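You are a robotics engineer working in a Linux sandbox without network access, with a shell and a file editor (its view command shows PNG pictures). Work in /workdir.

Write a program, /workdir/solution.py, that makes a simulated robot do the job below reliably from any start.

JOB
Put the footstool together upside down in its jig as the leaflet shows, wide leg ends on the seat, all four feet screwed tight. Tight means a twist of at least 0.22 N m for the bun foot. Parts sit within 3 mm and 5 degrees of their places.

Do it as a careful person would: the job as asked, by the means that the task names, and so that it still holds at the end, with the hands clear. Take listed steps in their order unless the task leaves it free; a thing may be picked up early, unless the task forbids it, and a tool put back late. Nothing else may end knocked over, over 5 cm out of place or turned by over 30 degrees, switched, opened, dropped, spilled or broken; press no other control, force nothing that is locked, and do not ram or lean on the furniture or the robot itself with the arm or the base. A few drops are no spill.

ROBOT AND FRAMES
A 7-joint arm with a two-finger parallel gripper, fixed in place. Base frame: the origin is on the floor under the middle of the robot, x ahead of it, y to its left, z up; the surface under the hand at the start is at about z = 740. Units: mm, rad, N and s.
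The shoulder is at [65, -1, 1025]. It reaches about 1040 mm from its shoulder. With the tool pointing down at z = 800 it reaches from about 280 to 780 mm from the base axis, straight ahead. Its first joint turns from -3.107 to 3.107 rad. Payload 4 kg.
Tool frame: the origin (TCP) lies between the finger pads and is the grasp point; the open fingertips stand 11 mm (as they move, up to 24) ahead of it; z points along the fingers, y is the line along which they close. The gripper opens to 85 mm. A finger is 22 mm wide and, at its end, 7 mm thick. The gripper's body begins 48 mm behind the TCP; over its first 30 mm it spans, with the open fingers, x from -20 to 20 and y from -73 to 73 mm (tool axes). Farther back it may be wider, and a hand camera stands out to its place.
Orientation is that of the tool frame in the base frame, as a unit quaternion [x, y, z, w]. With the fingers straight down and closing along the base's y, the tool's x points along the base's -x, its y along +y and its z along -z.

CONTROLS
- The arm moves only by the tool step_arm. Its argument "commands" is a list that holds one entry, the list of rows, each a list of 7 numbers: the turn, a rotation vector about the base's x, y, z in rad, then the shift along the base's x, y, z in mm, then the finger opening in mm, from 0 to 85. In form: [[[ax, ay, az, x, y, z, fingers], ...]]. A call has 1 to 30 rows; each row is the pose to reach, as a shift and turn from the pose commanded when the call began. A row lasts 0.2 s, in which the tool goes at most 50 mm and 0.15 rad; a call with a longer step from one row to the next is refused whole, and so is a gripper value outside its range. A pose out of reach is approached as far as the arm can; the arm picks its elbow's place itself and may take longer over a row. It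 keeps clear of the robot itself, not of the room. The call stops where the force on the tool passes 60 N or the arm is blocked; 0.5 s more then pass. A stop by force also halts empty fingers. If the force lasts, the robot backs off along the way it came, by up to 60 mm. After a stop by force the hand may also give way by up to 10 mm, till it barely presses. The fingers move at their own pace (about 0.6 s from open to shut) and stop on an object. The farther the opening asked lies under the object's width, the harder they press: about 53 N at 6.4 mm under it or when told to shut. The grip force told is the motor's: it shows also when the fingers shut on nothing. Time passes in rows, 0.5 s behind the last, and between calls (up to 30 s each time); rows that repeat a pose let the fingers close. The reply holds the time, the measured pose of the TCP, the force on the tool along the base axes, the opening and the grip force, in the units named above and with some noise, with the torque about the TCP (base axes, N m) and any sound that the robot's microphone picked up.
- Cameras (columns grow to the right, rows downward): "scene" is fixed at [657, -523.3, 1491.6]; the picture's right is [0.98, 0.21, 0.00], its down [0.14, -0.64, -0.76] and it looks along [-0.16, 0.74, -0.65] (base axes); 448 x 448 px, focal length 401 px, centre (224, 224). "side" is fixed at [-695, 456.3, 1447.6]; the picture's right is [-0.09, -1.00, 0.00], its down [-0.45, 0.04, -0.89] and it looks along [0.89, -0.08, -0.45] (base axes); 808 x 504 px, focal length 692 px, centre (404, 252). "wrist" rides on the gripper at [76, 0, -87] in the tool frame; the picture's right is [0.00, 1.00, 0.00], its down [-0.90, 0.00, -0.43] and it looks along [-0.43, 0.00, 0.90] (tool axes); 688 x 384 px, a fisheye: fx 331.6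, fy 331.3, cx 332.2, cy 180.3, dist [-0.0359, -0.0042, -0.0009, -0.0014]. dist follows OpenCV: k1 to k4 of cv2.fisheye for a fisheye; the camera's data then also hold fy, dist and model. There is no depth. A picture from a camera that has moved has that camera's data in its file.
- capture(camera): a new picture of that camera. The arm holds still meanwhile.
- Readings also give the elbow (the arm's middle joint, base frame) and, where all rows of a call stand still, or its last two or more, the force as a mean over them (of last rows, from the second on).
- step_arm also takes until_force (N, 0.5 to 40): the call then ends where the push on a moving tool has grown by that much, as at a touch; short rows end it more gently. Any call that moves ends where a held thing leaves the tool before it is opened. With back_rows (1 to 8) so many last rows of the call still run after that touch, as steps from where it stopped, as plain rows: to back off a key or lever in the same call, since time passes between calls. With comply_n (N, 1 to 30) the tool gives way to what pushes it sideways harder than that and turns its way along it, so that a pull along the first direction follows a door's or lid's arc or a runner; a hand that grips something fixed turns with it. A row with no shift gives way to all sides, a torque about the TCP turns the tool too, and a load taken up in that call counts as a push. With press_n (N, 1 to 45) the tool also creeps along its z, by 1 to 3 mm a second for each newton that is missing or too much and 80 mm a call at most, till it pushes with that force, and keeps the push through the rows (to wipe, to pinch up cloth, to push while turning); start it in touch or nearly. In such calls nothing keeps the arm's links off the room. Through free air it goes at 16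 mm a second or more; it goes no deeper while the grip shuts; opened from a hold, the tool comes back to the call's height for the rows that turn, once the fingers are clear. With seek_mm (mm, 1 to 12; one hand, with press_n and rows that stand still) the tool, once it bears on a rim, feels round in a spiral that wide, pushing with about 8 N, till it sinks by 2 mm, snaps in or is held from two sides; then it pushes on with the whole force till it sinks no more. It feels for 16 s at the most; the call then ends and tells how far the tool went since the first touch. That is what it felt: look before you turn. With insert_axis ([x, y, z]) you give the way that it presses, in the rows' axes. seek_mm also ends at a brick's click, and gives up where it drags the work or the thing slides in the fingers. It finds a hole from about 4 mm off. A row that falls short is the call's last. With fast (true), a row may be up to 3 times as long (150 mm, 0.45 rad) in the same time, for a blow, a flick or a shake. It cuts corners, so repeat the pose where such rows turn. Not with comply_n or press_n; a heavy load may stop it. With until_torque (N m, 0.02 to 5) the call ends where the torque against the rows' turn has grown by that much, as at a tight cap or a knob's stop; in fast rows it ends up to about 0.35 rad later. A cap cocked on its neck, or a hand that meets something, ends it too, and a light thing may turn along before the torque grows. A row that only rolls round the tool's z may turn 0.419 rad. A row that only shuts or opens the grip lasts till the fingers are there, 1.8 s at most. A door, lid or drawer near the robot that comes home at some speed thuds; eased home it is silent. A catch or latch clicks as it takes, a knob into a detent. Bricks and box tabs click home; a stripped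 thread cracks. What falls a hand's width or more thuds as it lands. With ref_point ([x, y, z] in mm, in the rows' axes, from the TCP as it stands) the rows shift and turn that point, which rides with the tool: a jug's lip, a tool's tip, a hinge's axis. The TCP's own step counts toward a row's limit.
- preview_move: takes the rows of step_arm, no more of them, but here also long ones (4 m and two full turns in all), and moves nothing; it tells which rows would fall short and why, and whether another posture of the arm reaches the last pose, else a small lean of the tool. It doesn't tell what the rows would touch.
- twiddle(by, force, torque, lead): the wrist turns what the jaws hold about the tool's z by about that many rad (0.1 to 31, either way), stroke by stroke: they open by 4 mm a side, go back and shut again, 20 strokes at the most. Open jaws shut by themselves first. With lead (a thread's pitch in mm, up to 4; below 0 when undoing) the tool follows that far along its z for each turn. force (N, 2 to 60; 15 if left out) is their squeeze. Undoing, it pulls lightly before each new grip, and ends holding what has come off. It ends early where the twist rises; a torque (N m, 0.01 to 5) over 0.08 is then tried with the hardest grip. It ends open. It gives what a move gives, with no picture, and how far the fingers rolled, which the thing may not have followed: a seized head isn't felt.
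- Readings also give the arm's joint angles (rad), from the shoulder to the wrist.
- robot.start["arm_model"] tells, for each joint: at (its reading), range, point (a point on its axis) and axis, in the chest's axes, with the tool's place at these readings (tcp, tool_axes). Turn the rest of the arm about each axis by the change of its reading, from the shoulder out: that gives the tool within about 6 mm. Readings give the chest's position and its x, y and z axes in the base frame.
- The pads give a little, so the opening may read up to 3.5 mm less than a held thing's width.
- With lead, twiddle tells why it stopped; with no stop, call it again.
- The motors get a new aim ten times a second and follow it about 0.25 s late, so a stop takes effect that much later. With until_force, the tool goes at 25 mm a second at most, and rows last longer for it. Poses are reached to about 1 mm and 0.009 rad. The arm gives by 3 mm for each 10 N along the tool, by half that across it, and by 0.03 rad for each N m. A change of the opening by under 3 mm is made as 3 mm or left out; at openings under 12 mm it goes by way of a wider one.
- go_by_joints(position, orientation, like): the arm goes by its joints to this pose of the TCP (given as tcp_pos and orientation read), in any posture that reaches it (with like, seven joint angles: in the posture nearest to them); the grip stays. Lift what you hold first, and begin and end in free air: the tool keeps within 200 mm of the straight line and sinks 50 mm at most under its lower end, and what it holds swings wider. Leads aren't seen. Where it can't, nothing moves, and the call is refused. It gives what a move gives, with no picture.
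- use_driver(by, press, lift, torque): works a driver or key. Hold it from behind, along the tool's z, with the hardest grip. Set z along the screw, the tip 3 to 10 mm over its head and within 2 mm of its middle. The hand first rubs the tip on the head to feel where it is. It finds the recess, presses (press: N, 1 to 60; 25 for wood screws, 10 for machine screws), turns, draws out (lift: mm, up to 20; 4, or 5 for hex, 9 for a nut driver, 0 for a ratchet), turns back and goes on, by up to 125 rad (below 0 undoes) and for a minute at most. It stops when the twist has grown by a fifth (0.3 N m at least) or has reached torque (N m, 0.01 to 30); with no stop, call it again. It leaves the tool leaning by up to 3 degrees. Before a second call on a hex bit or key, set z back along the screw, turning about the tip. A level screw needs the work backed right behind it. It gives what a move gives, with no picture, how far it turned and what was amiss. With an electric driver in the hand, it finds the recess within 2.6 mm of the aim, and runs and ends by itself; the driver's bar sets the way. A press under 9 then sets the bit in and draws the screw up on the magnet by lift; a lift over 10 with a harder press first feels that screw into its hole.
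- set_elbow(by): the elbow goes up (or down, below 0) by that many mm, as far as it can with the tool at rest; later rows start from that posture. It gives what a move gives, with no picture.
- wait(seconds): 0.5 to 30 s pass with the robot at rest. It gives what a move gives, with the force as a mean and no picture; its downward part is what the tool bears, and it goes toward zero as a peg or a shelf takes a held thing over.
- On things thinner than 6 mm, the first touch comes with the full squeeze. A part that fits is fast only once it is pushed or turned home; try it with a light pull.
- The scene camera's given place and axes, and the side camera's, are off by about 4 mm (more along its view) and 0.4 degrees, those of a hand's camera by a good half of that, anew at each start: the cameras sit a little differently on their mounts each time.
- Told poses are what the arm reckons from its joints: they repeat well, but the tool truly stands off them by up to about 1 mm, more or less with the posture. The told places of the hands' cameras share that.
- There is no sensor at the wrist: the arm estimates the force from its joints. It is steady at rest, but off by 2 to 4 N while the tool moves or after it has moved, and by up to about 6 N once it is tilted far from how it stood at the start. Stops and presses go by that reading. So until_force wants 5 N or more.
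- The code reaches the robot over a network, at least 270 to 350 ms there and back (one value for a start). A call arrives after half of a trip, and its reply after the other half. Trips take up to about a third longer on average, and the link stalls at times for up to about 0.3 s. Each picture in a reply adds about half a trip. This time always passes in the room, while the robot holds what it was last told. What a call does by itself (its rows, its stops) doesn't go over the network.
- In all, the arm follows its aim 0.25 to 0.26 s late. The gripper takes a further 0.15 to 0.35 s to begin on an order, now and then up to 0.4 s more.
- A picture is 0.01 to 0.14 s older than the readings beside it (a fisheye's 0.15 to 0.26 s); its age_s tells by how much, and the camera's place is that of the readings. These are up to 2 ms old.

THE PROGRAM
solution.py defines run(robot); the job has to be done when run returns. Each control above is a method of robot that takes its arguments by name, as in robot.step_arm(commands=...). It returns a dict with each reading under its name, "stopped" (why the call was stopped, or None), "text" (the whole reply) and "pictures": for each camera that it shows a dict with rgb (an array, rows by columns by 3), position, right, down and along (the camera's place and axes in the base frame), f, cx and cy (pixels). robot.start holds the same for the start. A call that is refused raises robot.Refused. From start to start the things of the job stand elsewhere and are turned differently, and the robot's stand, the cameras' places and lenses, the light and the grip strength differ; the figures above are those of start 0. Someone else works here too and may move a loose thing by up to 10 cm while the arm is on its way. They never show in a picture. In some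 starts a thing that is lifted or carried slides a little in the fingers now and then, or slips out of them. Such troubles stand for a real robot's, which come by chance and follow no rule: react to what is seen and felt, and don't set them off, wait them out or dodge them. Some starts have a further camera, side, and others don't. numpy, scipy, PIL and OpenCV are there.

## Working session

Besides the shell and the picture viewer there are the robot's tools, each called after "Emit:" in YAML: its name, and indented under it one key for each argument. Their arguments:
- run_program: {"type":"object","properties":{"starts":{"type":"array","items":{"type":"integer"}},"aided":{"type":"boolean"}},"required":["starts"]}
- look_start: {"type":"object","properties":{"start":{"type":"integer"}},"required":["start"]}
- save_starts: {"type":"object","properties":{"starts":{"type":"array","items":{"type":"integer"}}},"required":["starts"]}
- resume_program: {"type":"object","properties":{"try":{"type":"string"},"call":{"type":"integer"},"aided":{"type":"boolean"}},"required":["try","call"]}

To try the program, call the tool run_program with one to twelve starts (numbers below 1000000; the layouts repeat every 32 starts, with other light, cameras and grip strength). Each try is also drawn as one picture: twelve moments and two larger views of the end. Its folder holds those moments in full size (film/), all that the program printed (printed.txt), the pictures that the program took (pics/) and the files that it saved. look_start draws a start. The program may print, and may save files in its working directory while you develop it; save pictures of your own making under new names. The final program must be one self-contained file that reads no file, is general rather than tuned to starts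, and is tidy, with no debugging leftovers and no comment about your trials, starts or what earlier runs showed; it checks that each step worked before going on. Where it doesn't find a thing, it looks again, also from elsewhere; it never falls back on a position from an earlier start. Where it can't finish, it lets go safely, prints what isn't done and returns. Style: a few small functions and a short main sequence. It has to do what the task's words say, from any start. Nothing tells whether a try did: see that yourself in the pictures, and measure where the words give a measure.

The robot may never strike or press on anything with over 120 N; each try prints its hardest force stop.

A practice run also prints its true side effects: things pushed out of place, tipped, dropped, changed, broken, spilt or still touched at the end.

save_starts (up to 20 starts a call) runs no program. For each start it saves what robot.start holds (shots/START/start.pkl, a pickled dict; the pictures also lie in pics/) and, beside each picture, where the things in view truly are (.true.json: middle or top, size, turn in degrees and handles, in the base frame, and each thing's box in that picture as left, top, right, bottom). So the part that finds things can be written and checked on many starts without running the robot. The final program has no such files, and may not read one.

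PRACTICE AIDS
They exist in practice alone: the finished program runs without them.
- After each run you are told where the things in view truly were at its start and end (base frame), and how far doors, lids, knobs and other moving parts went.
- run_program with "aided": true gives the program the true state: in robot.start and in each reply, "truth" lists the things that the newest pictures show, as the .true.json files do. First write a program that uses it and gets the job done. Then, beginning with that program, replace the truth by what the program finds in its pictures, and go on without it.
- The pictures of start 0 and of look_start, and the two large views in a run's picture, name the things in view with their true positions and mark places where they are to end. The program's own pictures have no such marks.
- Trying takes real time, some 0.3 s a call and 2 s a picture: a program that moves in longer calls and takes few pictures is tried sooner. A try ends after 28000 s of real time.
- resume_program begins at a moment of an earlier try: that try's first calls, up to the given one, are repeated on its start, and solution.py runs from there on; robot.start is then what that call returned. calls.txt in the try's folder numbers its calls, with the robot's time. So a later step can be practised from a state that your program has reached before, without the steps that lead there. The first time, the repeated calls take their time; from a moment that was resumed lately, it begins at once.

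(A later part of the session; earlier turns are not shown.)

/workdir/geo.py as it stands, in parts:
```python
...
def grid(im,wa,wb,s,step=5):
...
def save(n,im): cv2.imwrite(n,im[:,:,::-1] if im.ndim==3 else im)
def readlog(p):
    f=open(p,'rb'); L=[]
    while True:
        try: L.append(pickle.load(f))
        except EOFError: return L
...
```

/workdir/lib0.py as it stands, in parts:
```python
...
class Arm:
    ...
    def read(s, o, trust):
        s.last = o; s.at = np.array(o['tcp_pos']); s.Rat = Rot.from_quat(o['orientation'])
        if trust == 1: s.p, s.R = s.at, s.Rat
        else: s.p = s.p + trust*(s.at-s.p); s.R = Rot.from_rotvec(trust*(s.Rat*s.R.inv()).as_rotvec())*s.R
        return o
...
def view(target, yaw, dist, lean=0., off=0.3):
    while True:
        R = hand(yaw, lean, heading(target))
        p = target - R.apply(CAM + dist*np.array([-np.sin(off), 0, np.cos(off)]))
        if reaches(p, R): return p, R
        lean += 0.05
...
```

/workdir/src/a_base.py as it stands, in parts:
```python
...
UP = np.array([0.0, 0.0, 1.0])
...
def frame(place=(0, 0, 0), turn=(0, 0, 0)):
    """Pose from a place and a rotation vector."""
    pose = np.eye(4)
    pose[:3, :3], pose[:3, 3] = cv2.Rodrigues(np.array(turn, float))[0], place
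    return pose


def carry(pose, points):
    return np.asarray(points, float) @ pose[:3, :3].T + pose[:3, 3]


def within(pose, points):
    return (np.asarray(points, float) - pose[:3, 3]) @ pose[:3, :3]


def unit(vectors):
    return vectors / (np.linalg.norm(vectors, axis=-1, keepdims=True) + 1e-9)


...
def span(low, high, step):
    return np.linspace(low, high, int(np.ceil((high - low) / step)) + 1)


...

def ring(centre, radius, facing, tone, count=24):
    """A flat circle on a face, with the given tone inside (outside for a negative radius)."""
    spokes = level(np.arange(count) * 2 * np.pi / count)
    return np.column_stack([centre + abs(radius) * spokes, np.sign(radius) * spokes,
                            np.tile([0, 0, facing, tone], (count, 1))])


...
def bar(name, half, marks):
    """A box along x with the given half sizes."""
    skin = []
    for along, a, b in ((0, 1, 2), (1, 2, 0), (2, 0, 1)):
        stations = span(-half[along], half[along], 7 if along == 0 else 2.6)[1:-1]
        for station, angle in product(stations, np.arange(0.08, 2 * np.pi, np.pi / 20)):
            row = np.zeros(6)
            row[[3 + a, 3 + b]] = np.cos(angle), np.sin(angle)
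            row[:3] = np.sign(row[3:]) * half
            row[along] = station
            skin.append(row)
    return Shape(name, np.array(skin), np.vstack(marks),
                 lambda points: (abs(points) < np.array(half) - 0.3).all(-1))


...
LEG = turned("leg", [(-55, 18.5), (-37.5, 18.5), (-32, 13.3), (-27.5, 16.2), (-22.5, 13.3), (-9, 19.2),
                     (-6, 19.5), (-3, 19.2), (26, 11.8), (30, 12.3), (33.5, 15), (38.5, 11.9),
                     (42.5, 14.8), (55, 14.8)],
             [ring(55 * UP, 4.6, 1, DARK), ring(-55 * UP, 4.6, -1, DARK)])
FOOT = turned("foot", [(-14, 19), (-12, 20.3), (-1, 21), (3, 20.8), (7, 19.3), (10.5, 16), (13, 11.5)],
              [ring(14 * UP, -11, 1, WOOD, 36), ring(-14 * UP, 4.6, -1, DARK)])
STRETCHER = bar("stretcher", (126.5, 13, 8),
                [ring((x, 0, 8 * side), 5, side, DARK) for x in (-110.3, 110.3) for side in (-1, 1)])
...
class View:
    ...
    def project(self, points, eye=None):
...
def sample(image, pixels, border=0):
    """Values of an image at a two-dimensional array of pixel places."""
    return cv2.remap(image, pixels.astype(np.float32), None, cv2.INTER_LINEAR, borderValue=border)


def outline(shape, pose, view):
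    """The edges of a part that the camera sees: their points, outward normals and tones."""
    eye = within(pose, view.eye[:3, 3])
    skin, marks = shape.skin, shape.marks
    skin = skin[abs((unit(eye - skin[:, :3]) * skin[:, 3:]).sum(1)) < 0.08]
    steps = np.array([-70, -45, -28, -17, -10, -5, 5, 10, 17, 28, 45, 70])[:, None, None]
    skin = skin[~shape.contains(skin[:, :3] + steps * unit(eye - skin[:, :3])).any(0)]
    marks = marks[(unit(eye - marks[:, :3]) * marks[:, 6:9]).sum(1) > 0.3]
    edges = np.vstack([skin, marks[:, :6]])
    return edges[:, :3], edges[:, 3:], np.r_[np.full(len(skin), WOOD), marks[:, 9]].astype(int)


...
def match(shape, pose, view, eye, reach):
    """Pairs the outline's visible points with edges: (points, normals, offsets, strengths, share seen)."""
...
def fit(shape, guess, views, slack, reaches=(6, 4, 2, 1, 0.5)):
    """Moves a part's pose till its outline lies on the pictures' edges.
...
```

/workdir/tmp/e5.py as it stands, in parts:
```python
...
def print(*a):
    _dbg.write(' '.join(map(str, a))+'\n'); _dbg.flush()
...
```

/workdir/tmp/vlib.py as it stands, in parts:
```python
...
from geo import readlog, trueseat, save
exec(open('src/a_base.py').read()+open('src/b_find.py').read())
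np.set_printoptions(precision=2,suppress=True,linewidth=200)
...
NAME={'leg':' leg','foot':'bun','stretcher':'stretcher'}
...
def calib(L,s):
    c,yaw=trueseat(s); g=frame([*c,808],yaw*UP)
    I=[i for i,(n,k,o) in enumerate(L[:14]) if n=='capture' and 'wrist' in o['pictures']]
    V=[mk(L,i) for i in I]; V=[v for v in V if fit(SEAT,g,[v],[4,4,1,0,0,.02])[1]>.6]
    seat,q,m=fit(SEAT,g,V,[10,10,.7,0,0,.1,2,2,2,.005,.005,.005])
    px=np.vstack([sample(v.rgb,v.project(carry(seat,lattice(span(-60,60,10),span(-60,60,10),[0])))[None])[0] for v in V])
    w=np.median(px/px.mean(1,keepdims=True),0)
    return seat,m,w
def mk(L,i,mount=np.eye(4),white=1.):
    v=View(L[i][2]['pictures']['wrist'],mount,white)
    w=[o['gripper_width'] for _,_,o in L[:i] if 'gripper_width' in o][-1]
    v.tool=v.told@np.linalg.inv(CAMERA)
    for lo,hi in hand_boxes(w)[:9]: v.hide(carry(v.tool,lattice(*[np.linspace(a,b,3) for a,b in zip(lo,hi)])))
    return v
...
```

View /workdir/tmp/a.png

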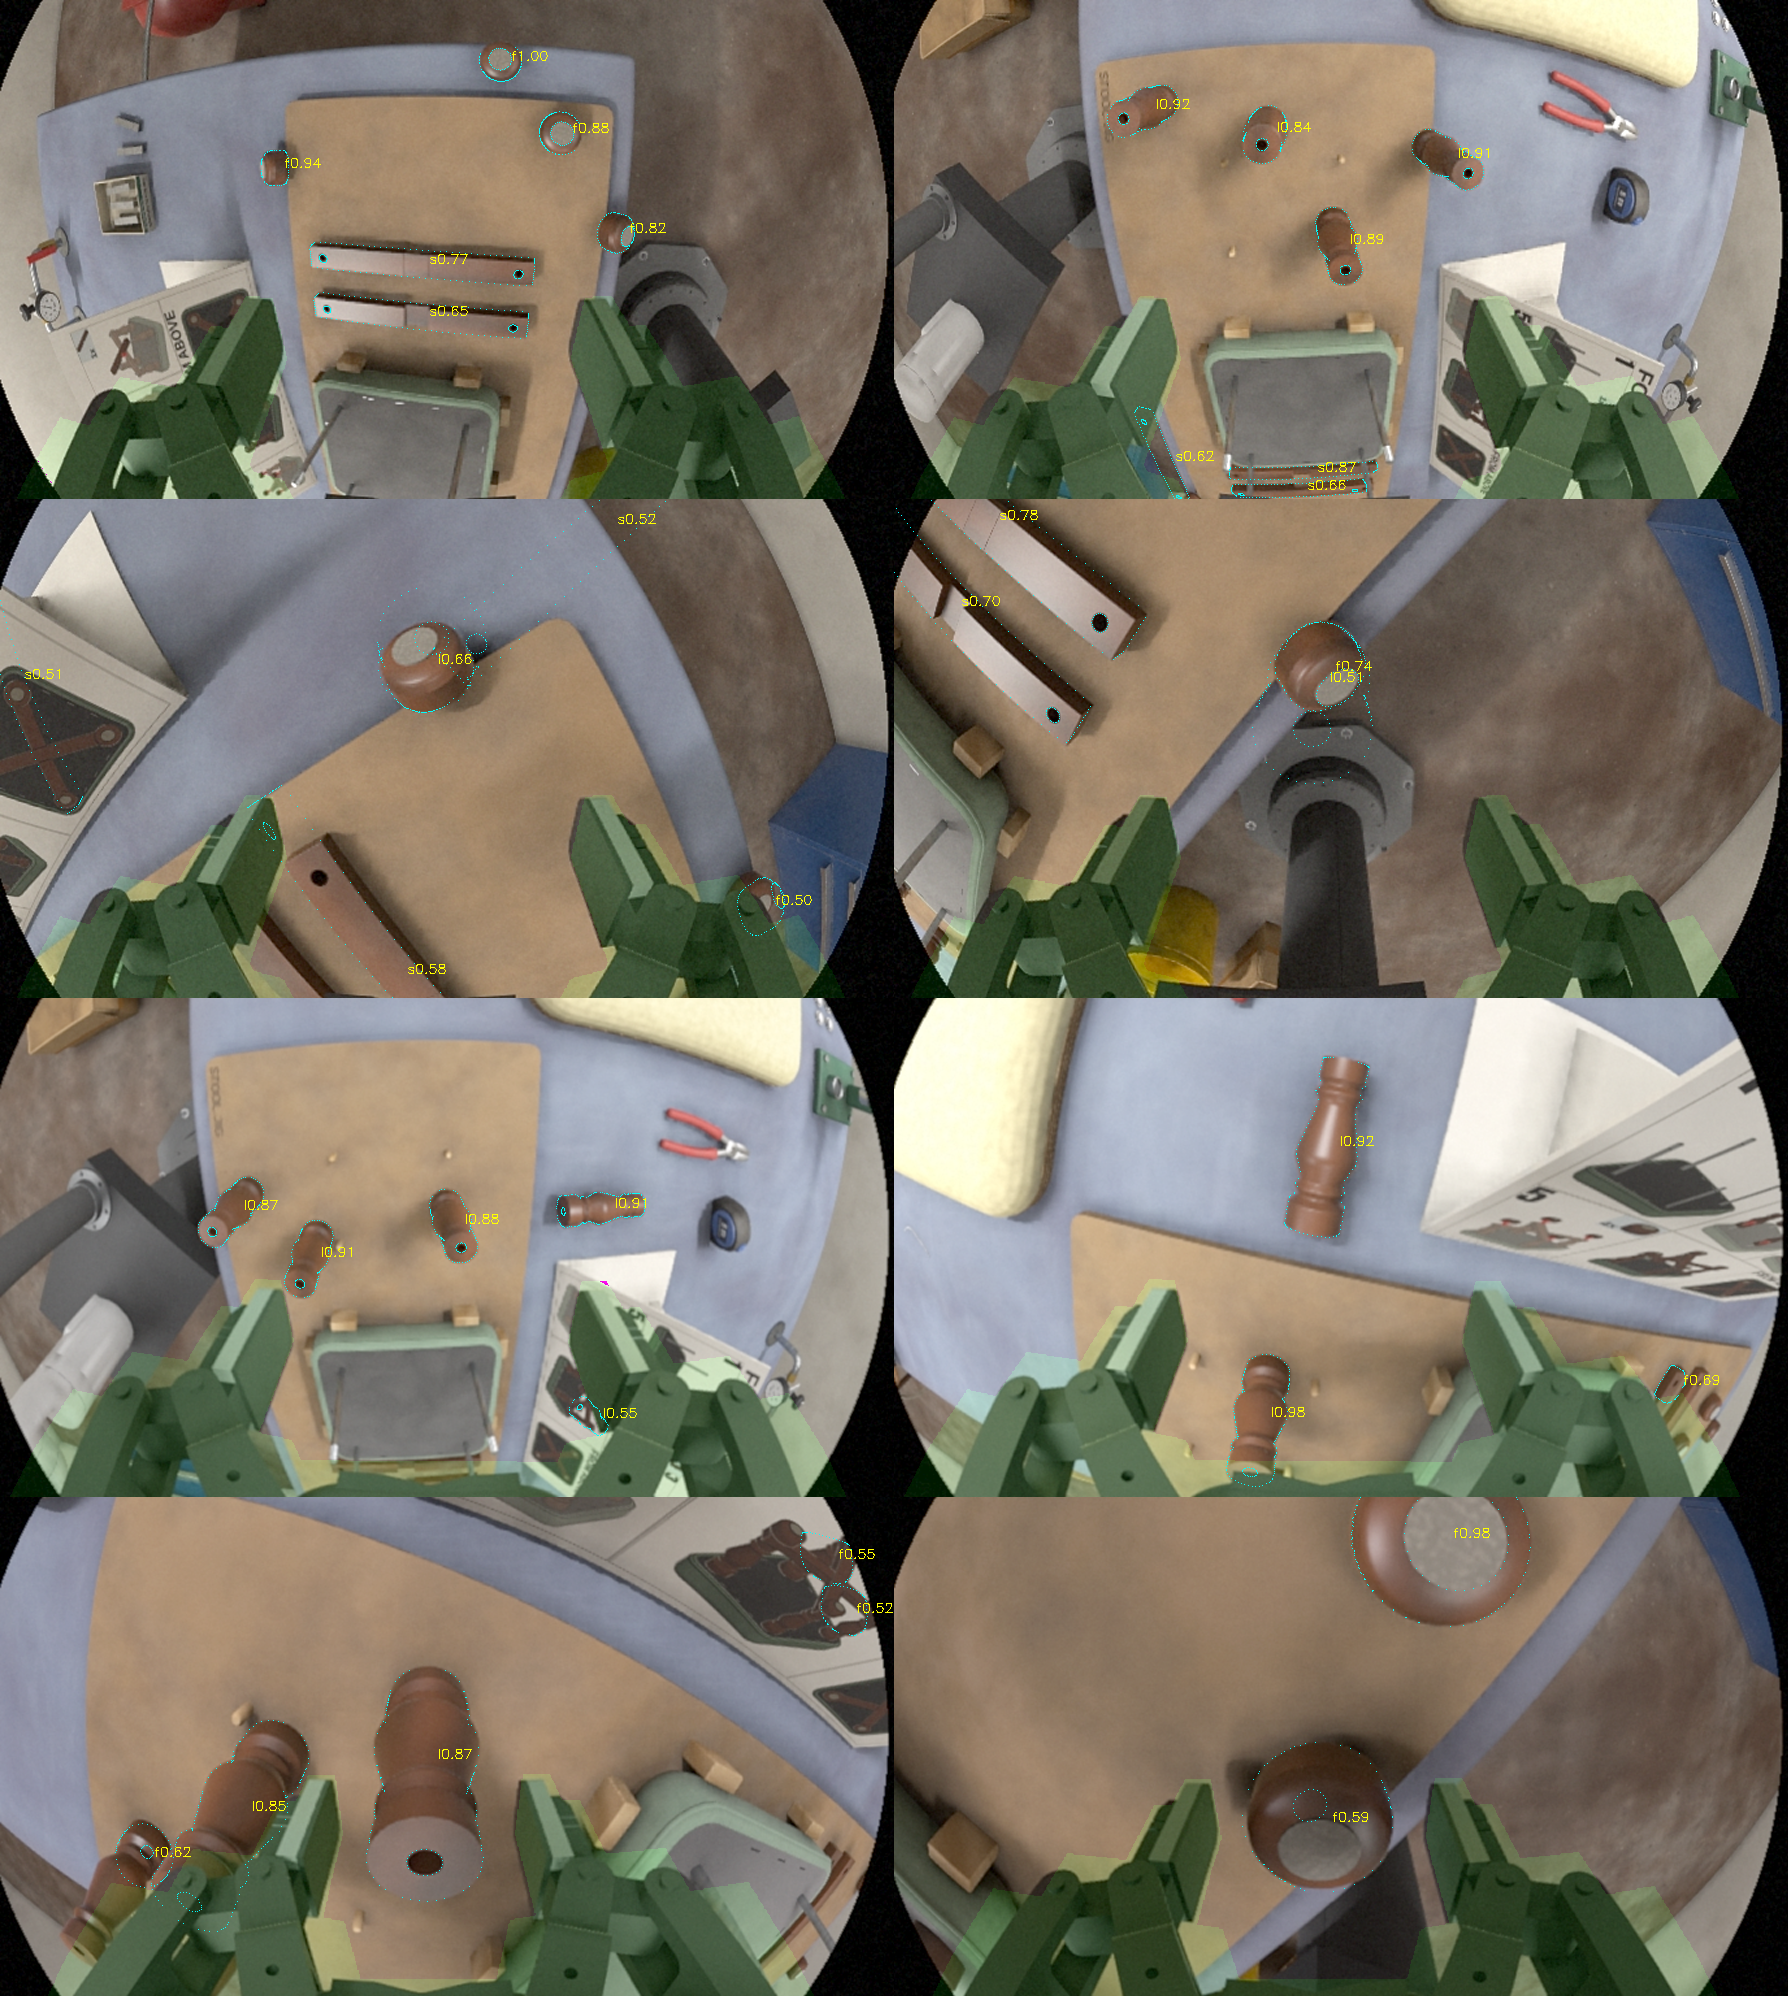

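```bash
cd /workdir && python3 - <<'E'
s=open('src/a_base.py').read()
s=s.replace("stations = span(-half[along], half[along], 7 if along == 0 else 2.6)[1:-1]","stations = span(-half[along], half[along], 3)[1:-1]")
s=s.replace('''    marks = marks[(unit(eye''','''    cells = np.floor(view.project(carry(pose, skin[:, :3])) * np.linalg.norm(eye) / view.lens["f"] / 3)
    skin = skin[np.unique(cells @ (1, 1e4), return_index=True)[1]]
    marks = marks[(unit(eye''')
s=s.replace("def ring(centre, radius, facing, tone, count=24)","def ring(centre, radius, facing, tone, count=16)").replace("WOOD, 36)","WOOD, 32)")
open('src/a_base.py','w').write(s)
E
cat > tmp/v3.py <<'E'
exec(open('tmp/vlib.py').read())
import pickle
runs=['006_start0','006_start13','006_start20','006_start30','007_start1','007_start9','007_start10','007_start22','007_start24','007_start26']
R={'leg':[], 'foot':[], 'stretcher':[]}; E={'leg':[], 'foot':[], 'stretcher':[]}
for run in runs:
    s=int(run.split('start')[1]); L=readlog(f'runs/{run}/log.pkl'); seat,m,w=calib(L,s); print(run,m[:3,3],end=' ')
    for i,(n,k,o) in enumerate(L):
        if n!='capture' or 'wrist' not in o['pictures']: continue
        v=mk(L,i,m,w)
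        for t in o['truth']:
            for S in (LEG,FOOT,STRETCHER):
                if NAME[S.name] not in t['name'] or t['tilt']%180: continue
                g=frame(t['centre'],np.radians(t['yaw'])*UP); D=np.linalg.norm(v.eye[:3,3]-t['centre'])
                if D>330 or match(S,g,v,v.eye,3)[4]<.8: continue
                p,q,_=fit(S,g,[v],(3,3,3,.1,.1,.1),(3,2,1,.5))
                E[S.name].append([D,q,*(p[:3,3]-t['centre']),np.degrees(np.arccos(p[2,2]))])
                p,q,_=fit(S,g,[v],(2,2,.01,.002,.002,.02),(3,2,1,.5))
                if q<.6: continue
                pts,nr,off,st,_=match(S,p,v,v.eye,np.ceil(331/D+1)); X=carry(p,pts)
                res=(off-(v.project(X)*nr).sum(1))*np.linalg.norm(X-v.eye[:3,3],axis=1)/331
                R[S.name].append(np.column_stack([pts,res,st]))
print()
for k in R:
    e=np.array(E[k]); print(k,len(e),'q',np.percentile(e[:,1],[5,25,50]),'err mean',e[:,2:].mean(0),'sd',e[:,2:].std(0))
    r=np.vstack(R[k]); r=r[r[:,4]>.6]
    if k=='stretcher':
        for nm,sel in dict(ends=abs(r[:,0])>126,top=(abs(r[:,1])>12.9)&(r[:,2]>7.9),bot=(abs(r[:,1])>12.9)&(r[:,2]<-7.9),hole=(abs(r[:,1])<6)&(abs(r[:,0])<120)).items(): print('  ',nm,sel.sum(),np.percentile(r[sel,3],[25,50,75]))
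        h=r[(abs(r[:,1])<2)&(abs(r[:,0])<120)]; print('  hole in/out',np.median(h[abs(h[:,0])<110,3]),np.median(h[abs(h[:,0])>110,3]))
        continue
    key=np.column_stack([r[:,2],np.hypot(r[:,0],r[:,1])]).round(1)
    print('  ',' | '.join(f"{h:g},{rr:g} n{(sel:=(key==[h,rr]).all(1)).sum()} {np.median(r[sel,3]):+.2f}" for h,rr in np.unique(key,axis=0) if (key==[h,rr]).all(1).sum()>30))
E
python3 tmp/v3.py
```

```text
006_start0 [ 0.87 -1.29  5.82] 006_start13 [ 0.4   2.43 -0.02] 006_start20 [ 4.11 -0.23 -1.34] 006_start30 [ 1.23 -2.51 -2.55] 007_start1 [-1.   -0.56  1.39] 007_start9 [0.85 0.17 1.01] 007_start10 [ 2.02 -0.41 -0.68] 007_start22 [-0.5   1.47  1.05] 007_start24 [0.72 1.62 2.34] 007_start26 [0.07 0.26 1.37] 
leg 186 q [0.25 0.62 0.81] err mean [ 0.53  0.14 -0.28  0.83] sd [1.19 1.09 1.1  1.09]
   -55,18.5 n1203 -0.25 | -52.1,18.5 n433 -0.14 | -49.2,18.5 n77 +0.04 | -46.2,18.5 n48 +0.16 | -43.3,18.5 n44 +0.38 | -37.5,18.5 n800 +0.17 | -27.5,16.2 n53 +1.00 | -9,19.2 n229 +0.36 | -6,19.5 n304 +0.26 | -3,19.2 n600 +0.09 | -0.1,18.5 n316 -0.26 | 2.8,17.7 n116 -0.21 | 5.7,17 n107 -0.28 | 8.6,16.2 n83 -0.31 | 11.5,15.5 n81 -0.14 | 14.4,14.8 n81 -0.22 | 17.3,14 n67 -0.06 | 20.2,13.3 n34 -0.09 | 33.5,15 n844 +0.14 | 42.5,14.8 n61 -0.23 | 45,14.8 n248 -0.21 | 47.5,14.8 n104 -0.27 | 50,14.8 n85 -0.08 | 52.5,14.8 n55 -0.16 | 55,4.6 n1809 -0.25 | 55,14.8 n1783 -0.07
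foot 43 q [0.62 0.74 0.92] err mean [-0.89 -0.57 -0.22  3.68] sd [1.08 1.21 1.2  0.85]
   -14,19 n89 -0.07 | -12,20.3 n353 -0.23 | -9.2,20.5 n54 -0.23 | -1,21 n144 -0.38 | 3,20.8 n316 -0.00 | 7,19.3 n266 +0.36 | 10.5,16 n120 +1.01 | 14,11 n1182 +0.00
stretcher 35 q [0.62 0.74 0.81] err mean [-0.1  -0.31 -2.8   2.5 ] sd [1.26 1.05 1.59 1.54]
   ends 427 [-1.47 -0.66 -0.04]
   top 2960 [-0.57 -0.26 -0.06]
   bot 1109 [-0.3  -0.13 -0.  ]
   hole 872 [-1.62 -0.96 -0.43]
  hole in/out -0.06880248935655955 -1.7751674951437442
```

```bash
cd /workdir && cat > tmp/v4.py <<'E'
exec(open('tmp/vlib.py').read())
from geo import grid
ims=[]
for run,i in [('007_start9',82),('007_start9',99),('007_start24',82),('006_start13',25),('007_start9',86),('007_start9',90),('007_start9',107)]:
    s=int(run.split('start')[1]); L=readlog(f'runs/{run}/log.pkl'); seat,m,w=calib(L,s)
    while L[i][0]!='capture': i+=1
    v=mk(L,i,m,w)
    t=min([t for t in L[i][2]['truth'] if 'stretcher' in t['name']],key=lambda t:np.linalg.norm(v.tool[:3,3]-t['centre']))
    g=frame(t['centre'],np.radians(t['yaw'])*UP)
    if g[:3,0]@v.tool[:3,0]<0: g=g@frame(turn=np.pi*UP)
    x,y=np.meshgrid(np.arange(-140,140.01,.16),np.arange(-19,19.01,.16))
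    im=sample(v.lens['rgb'],v.project(carry(g,np.dstack([x,y,x*0+8])))); im=(255*(im/255)**.6).astype('u1')
    ims.append(grid(im,140,19,.16)); print(run,i,t['tilt'],within(g,v.eye[:3,3]))
save('tmp/a.png',np.vstack(ims))
E
python3 tmp/v4.py
```

```text
007_start9 82 0 [121.21  -0.45 178.56]
007_start9 99 180 [120.01  -0.16 179.26]
007_start24 84 0 [118.14   0.57 103.38]
006_start13 25 0 [ 97.94   0.45 272.67]
007_start9 86 0 [121.8   -0.95 103.36]
007_start9 90 0 [121.6   -0.99 103.46]
007_start9 107 180 [120.53  -1.2  104.16]
```

View /workdir/tmp/a.png

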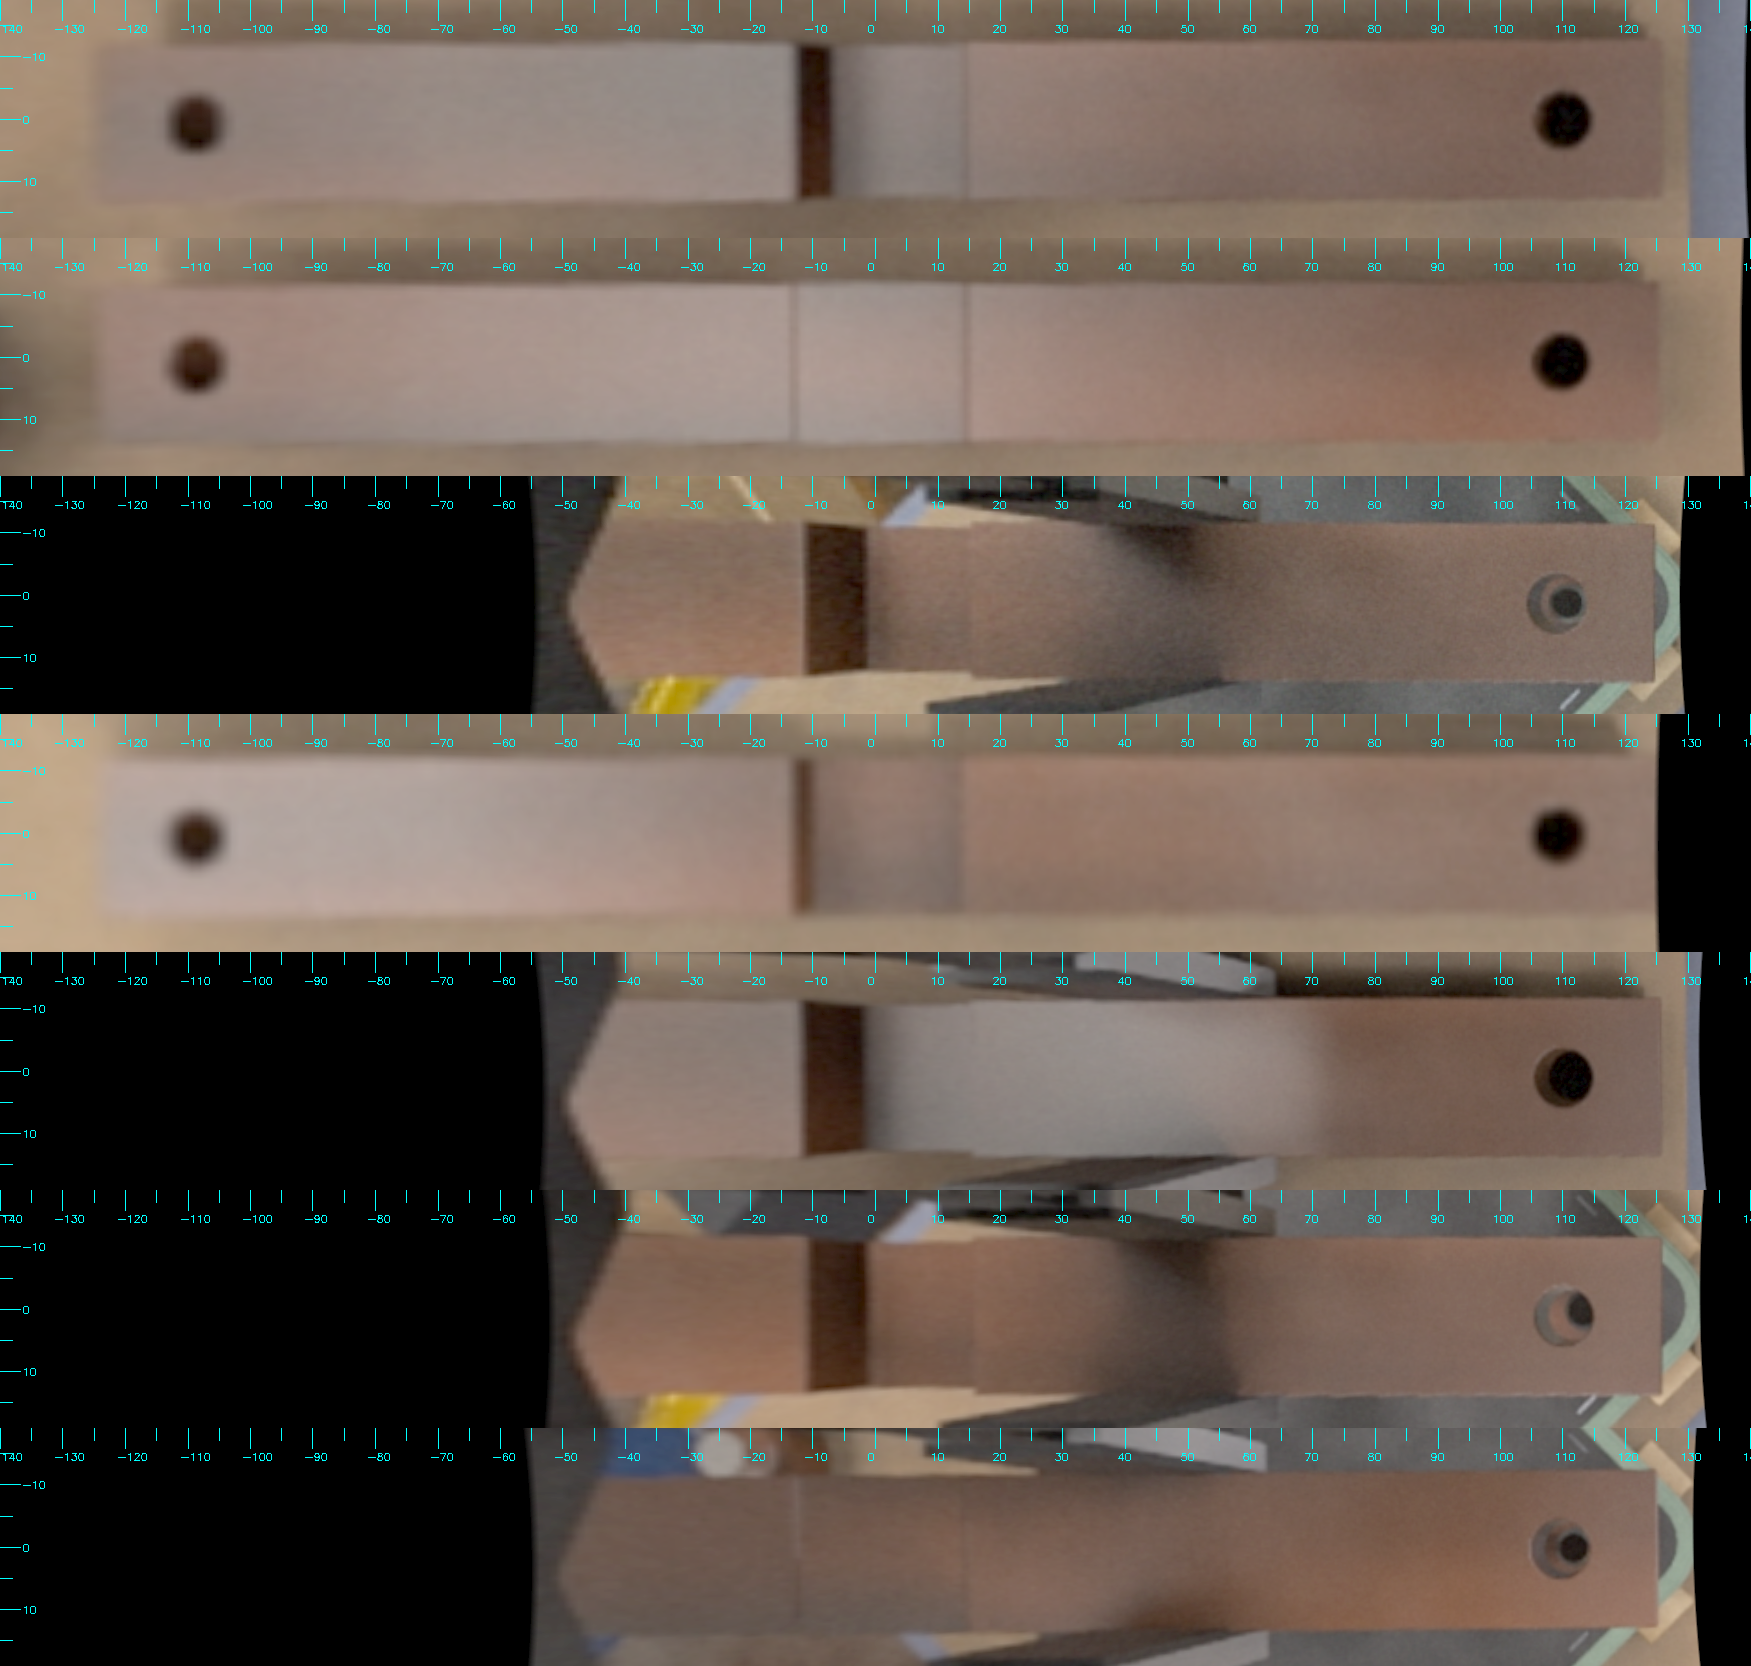

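```bash
cd /workdir && ls . src tmp runs && cat src/a_base.py
```

```text
.:
geo.py
lib0.py
pics
runs
shots
solution.py
src
start0
tmp

runs:
003_start13
004_start1
005_start1
006_start0
006_start13
006_start20
006_start30
007_start1
007_start10
007_start22
007_start24
007_start26
007_start9
008_start9
009_start9
010_start9

src:
a_base.py
b_find.py

tmp:
a.png
all.txt
b.png
c.png
c1.py
c2.py
c3.py
c4.py
col.pkl
e1.py
e2.py
e3.py
e4.py
e5.py
l2.py
lay.py
m.py
m0.png
m1.png
m2.png
sheet.py
show.py
v1.py
v2.py
v3.py
v4.py
vlib.py
"""Assembles the footstool upside down in its jig: four legs, two stretchers, four screwed-on feet.

Poses are 4x4 matrices in the base frame (mm). The seat's frame has x away from the robot, y to
its left and z up from the cloth. Parts are found by fitting their outlines to the wrist pictures.
"""
from collections import namedtuple
from itertools import product

import cv2
import numpy as np
from scipy.spatial import cKDTree
from scipy.spatial.transform import Rotation

UP = np.array([0.0, 0.0, 1.0])
WOOD, DARK, GREEN = range(3)


# ---------------------------------------------------------------- geometry

def frame(place=(0, 0, 0), turn=(0, 0, 0)):
    """Pose from a place and a rotation vector."""
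    pose = np.eye(4)
    pose[:3, :3], pose[:3, 3] = cv2.Rodrigues(np.array(turn, float))[0], place
    return pose


def carry(pose, points):
    return np.asarray(points, float) @ pose[:3, :3].T + pose[:3, 3]


def within(pose, points):
    return (np.asarray(points, float) - pose[:3, 3]) @ pose[:3, :3]


def unit(vectors):
    return vectors / (np.linalg.norm(vectors, axis=-1, keepdims=True) + 1e-9)


def level(angle):
    return np.stack([np.cos(angle), np.sin(angle), 0 * angle], -1)


def wrap(angle):
    return (angle + np.pi) % (2 * np.pi) - np.pi


def lattice(*axes):
    return np.stack(np.meshgrid(*axes), -1).reshape(-1, len(axes)).astype(float)


def span(low, high, step):
    return np.linspace(low, high, int(np.ceil((high - low) / step)) + 1)


# ---------------------------------------------------------------- shapes of the parts

Shape = namedtuple("Shape", "name skin marks contains")


def ring(centre, radius, facing, tone, count=16):
    """A flat circle on a face, with the given tone inside (outside for a negative radius)."""
    spokes = level(np.arange(count) * 2 * np.pi / count)
    return np.column_stack([centre + abs(radius) * spokes, np.sign(radius) * spokes,
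                            np.tile([0, 0, facing, tone], (count, 1))])


def turned(name, profile, marks):
    """A part turned about z, from (height, radius) pairs; skin rows are a point and its normal."""
    heights, radii = np.array(profile, float).T
    slopes = np.arctan2(-np.diff(radii), np.diff(heights))
    rows = [(h, r, a) for h, r, before, after
            in zip(heights, radii, [-1.5, *slopes], [*slopes, 1.5])
            for a in np.arange(before, after, 0.22)]
    rows += [(h, np.interp(h, heights, radii), slope)
             for low, high, slope in zip(heights, heights[1:], slopes)
             for h in span(low, high, 3)[1:-1]]
    skin = []
    for k, (h, r, slope) in enumerate(rows):
        spokes = level((np.arange(40) + 0.38 * k) * np.pi / 20)
        skin.append(np.hstack([r * spokes + h * UP, np.cos(slope) * spokes + np.sin(slope) * UP]))

    def contains(points):
        radius = np.interp(points[..., 2], heights + np.linspace(0.3, -0.3, len(heights)), radii, 0, 0)
        return np.hypot(points[..., 0], points[..., 1]) < radius - 0.4
    return Shape(name, np.vstack(skin), np.vstack(marks), contains)


def bar(name, half, marks):
    """A box along x with the given half sizes."""
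    skin = []
    for along, a, b in ((0, 1, 2), (1, 2, 0), (2, 0, 1)):
        stations = span(-half[along], half[along], 3)[1:-1]
        for station, angle in product(stations, np.arange(0.08, 2 * np.pi, np.pi / 20)):
            row = np.zeros(6)
            row[[3 + a, 3 + b]] = np.cos(angle), np.sin(angle)
            row[:3] = np.sign(row[3:]) * half
            row[along] = station
            skin.append(row)
    return Shape(name, np.array(skin), np.vstack(marks),
                 lambda points: (abs(points) < np.array(half) - 0.3).all(-1))


def cloth_edge(half=106.0, corner=20.0):
    """The line between the seat's dark cloth and its green rim."""
    straight = half - corner
    side = [(half, y, 0, -1, 0, 0) for y in span(-straight, straight, 5)]
    side += [(*(corner * way + [straight, straight, 0]), *-way) for way in level(span(0.2, 1.4, 0.3))]
    side = np.array(side).reshape(-1, 3)
    edge = np.vstack([carry(frame(turn=k * np.pi / 2 * UP), side).reshape(-1, 6) for k in range(4)])
    return Shape("seat", np.zeros((0, 6)), np.column_stack([edge, np.tile([0, 0, 1, GREEN], (len(edge), 1))]),
                 lambda points: points[..., 2] < -1e9)


LEG = turned("leg", [(-55, 18.5), (-37.5, 18.5), (-32, 13.3), (-27.5, 16.2), (-22.5, 13.3), (-9, 19.2),
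                     (-6, 19.5), (-3, 19.2), (26, 11.8), (30, 12.3), (33.5, 15), (38.5, 11.9),
                     (42.5, 14.8), (55, 14.8)],
             [ring(55 * UP, 4.6, 1, DARK), ring(-55 * UP, 4.6, -1, DARK)])
FOOT = turned("foot", [(-14, 19), (-12, 20.3), (-1, 21), (3, 20.8), (7, 19.3), (10.5, 16), (13, 11.5)],
              [ring(14 * UP, -11, 1, WOOD, 32), ring(-14 * UP, 4.6, -1, DARK)])
STRETCHER = bar("stretcher", (126.5, 13, 8),
                [ring((x, 0, 8 * side), 5, side, DARK) for x in (-110.3, 110.3) for side in (-1, 1)])
SEAT = cloth_edge()


# ---------------------------------------------------------------- pictures

class View:
    """A picture, the pose of its camera, and maps of how wooden, dark and green it is."""

    def __init__(self, picture, mount=np.eye(4), white=1.0):
        self.lens = picture
        u, _, vt = np.linalg.svd(np.array([picture["right"], picture["down"], picture["along"]]).T)
        self.told = frame(picture["position"])
        self.told[:3, :3] = u @ vt
        self.eye = self.told @ mount
        self.rgb = cv2.GaussianBlur((picture["rgb"] / white).astype(np.float32), (0, 0), 0.7)
        self.hidden = np.zeros(self.rgb.shape[:2], np.float32)
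        logs = np.log(self.rgb + 8)
        red, blue, light = logs[..., 0] - logs[..., 1], logs[..., 2] - logs[..., 1], logs.mean(2)
        self.board = np.clip(1.6 - np.hypot(red - 0.2, blue + 0.28) / 0.13, 0, 1)
        self.grey = np.clip(1.5 - np.hypot(red, blue) / 0.12, 0, 1) * (abs(light - 4.05) < 0.85)
        warmth = np.minimum(red + 0.68 * blue, red)
        wood = np.clip(np.minimum(warmth - 0.025, 0.42 - warmth) / 0.07, 0, 1)
        green = np.clip((np.minimum(-red, -blue) - 0.02) / 0.07, 0, 1)
        self.tones = np.dstack([wood, -1.5 * light, green])

    def project(self, points, eye=None):
        lens, p = self.lens, within(self.eye if eye is None else eye, points)
        if lens.get("dist") is None:
            scale = 1 / np.maximum(p[..., 2], 1)
        else:
            radius = np.hypot(p[..., 0], p[..., 1]) + 1e-9
            angle = np.minimum(np.arctan2(radius, p[..., 2]), 1.5)
            scale = angle * np.polyval([*lens["dist"][::-1], 1], angle * angle) / radius
        focal = [lens["f"], lens.get("fy") or lens["f"]]
        return p[..., :2] * scale[..., None] * focal + [lens["cx"], lens["cy"]]

    def hide(self, points):
        """Leaves out the part of the picture that these points span."""
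        hull = cv2.convexHull(self.project(points).round().astype(np.int32))
        cv2.fillConvexPoly(self.hidden, hull, 1)


def sample(image, pixels, border=0):
    """Values of an image at a two-dimensional array of pixel places."""
    return cv2.remap(image, pixels.astype(np.float32), None, cv2.INTER_LINEAR, borderValue=border)


def outline(shape, pose, view):
    """The edges of a part that the camera sees: their points, outward normals and tones."""
    eye = within(pose, view.eye[:3, 3])
    skin, marks = shape.skin, shape.marks
    skin = skin[abs((unit(eye - skin[:, :3]) * skin[:, 3:]).sum(1)) < 0.08]
    steps = np.array([-70, -45, -28, -17, -10, -5, 5, 10, 17, 28, 45, 70])[:, None, None]
    skin = skin[~shape.contains(skin[:, :3] + steps * unit(eye - skin[:, :3])).any(0)]
    cells = np.floor(view.project(carry(pose, skin[:, :3])) * np.linalg.norm(eye) / view.lens["f"] / 3)
    skin = skin[np.unique(cells @ (1, 1e4), return_index=True)[1]]
    marks = marks[(unit(eye - marks[:, :3]) * marks[:, 6:9]).sum(1) > 0.3]
    edges = np.vstack([skin, marks[:, :6]])
    return edges[:, :3], edges[:, 3:], np.r_[np.full(len(skin), WOOD), marks[:, 9]].astype(int)


def nearest_edges(view, pixels, normals, tones, reach):
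    """For each outline pixel, the distance along its normal to a fitting edge, and its strength."""
    steps = np.arange(-reach - 3, reach + 3.1, 0.5)
    lines = pixels[:, None] + steps[:, None] * normals[:, None]
    rgb, rows = sample(view.rgb, lines), np.arange(len(pixels))
    tone = cv2.blur(sample(view.tones, lines)[rows, :, tones], (3, 1))
    change = np.linalg.norm(rgb[:, 7:-3] - rgb[:, 3:-7], axis=2)[:, 1:-1]
    change /= cv2.blur(rgb.mean(2), (13, 1))[:, 6:-6] + 15
    contrast = np.clip(tone[:, 1:-11] - tone[:, 11:-1], 0, 0.6) / 0.6
    merit = np.sqrt(change) * contrast * np.exp(-0.5 * (steps[6:-6] / reach) ** 2)
    best = merit.argmax(1)
    near = abs(np.arange(change.shape[1]) - best[:, None]) <= 3
    weights = near * (change / (change * near + 1e-6).max(1, keepdims=True)) ** 4 + 1e-9
    distance = (weights * steps[6:-6]).sum(1) / weights.sum(1)
    return distance, contrast[rows, best] * np.clip(change[rows, best] / 0.12, 0, 1)


def match(shape, pose, view, eye, reach):
    """Pairs the outline's visible points with edges: (points, normals, offsets, strengths, share seen)."""
    points, outward, tones = outline(shape, pose, view)
    pixels = view.project(carry(pose, points), eye)
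    normals = unit(view.project(carry(pose, points + 0.2 * outward), eye) - pixels)
    seen = sample(view.hidden, (pixels + 2 * normals)[None], 1)[0] < 0.1
    if not seen.any():
        return points[seen], normals[seen], np.zeros(0), np.zeros(0), 0
    distance, strength = nearest_edges(view, pixels[seen], normals[seen], tones[seen], reach)
    return points[seen], normals[seen], (pixels * normals).sum(1)[seen] + distance, strength, seen.mean()


def fit(shape, guess, views, slack, reaches=(6, 4, 2, 1, 0.5)):
    """Moves a part's pose till its outline lies on the pictures' edges.

    slack gives the expected error of the guess: shift and turn in the part's own axes, and
    optionally of the camera on its mount. Returns the pose, the share of the outline that
    matches, and the camera's correction.
    """
    slack = np.r_[slack, np.zeros(12 - len(slack))]
    free, x = np.flatnonzero(slack), np.zeros(12)

    def poses(values):
        return guess @ frame(values[:3], values[3:6]), frame(values[6:9], values[9:])

    def misses(values, matches):
        pose, mount = poses(values)
        return np.concatenate([(view.project(carry(pose, points), view.eye @ mount) * normals).sum(1) - offsets
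                               for view, (points, normals, offsets, *_) in zip(views, matches)])

    pixels_per_mm = views[0].lens["f"] / np.linalg.norm(views[0].eye[:3, 3] - guess[:3, 3])
    for reach in np.ceil(np.array(reaches) * pixels_per_mm + 1):
        pose, mount = poses(x)
        matches = [match(shape, pose, view, view.eye @ mount, reach) for view in views]
        strength, miss = np.concatenate([m[3] for m in matches]), misses(x, matches)
        if len(miss) < 12:
            return guess, 0, mount
        slopes = np.array([misses(x + 1e-3 * slack * np.eye(12)[k], matches) - miss for k in free]).T / 1e-3
        step = np.zeros(len(free))
        for scale in (reach, reach / 2, reach / 3, reach / 4):
            weighted = slopes.T * strength / (1 + ((miss + slopes @ step) / scale) ** 2) ** 2
            step = -np.linalg.solve(weighted @ slopes + np.eye(len(free)), weighted @ miss + x[free] / slack[free])
        x[free] += step * slack[free]
    quality = (strength * (abs(misses(x, matches)) < 0.7 + 0.4 * pixels_per_mm)).mean() * min(1, 2 * np.mean([m[4] for m in matches]))
    return poses(x)[0], quality, poses(x)[1]
```

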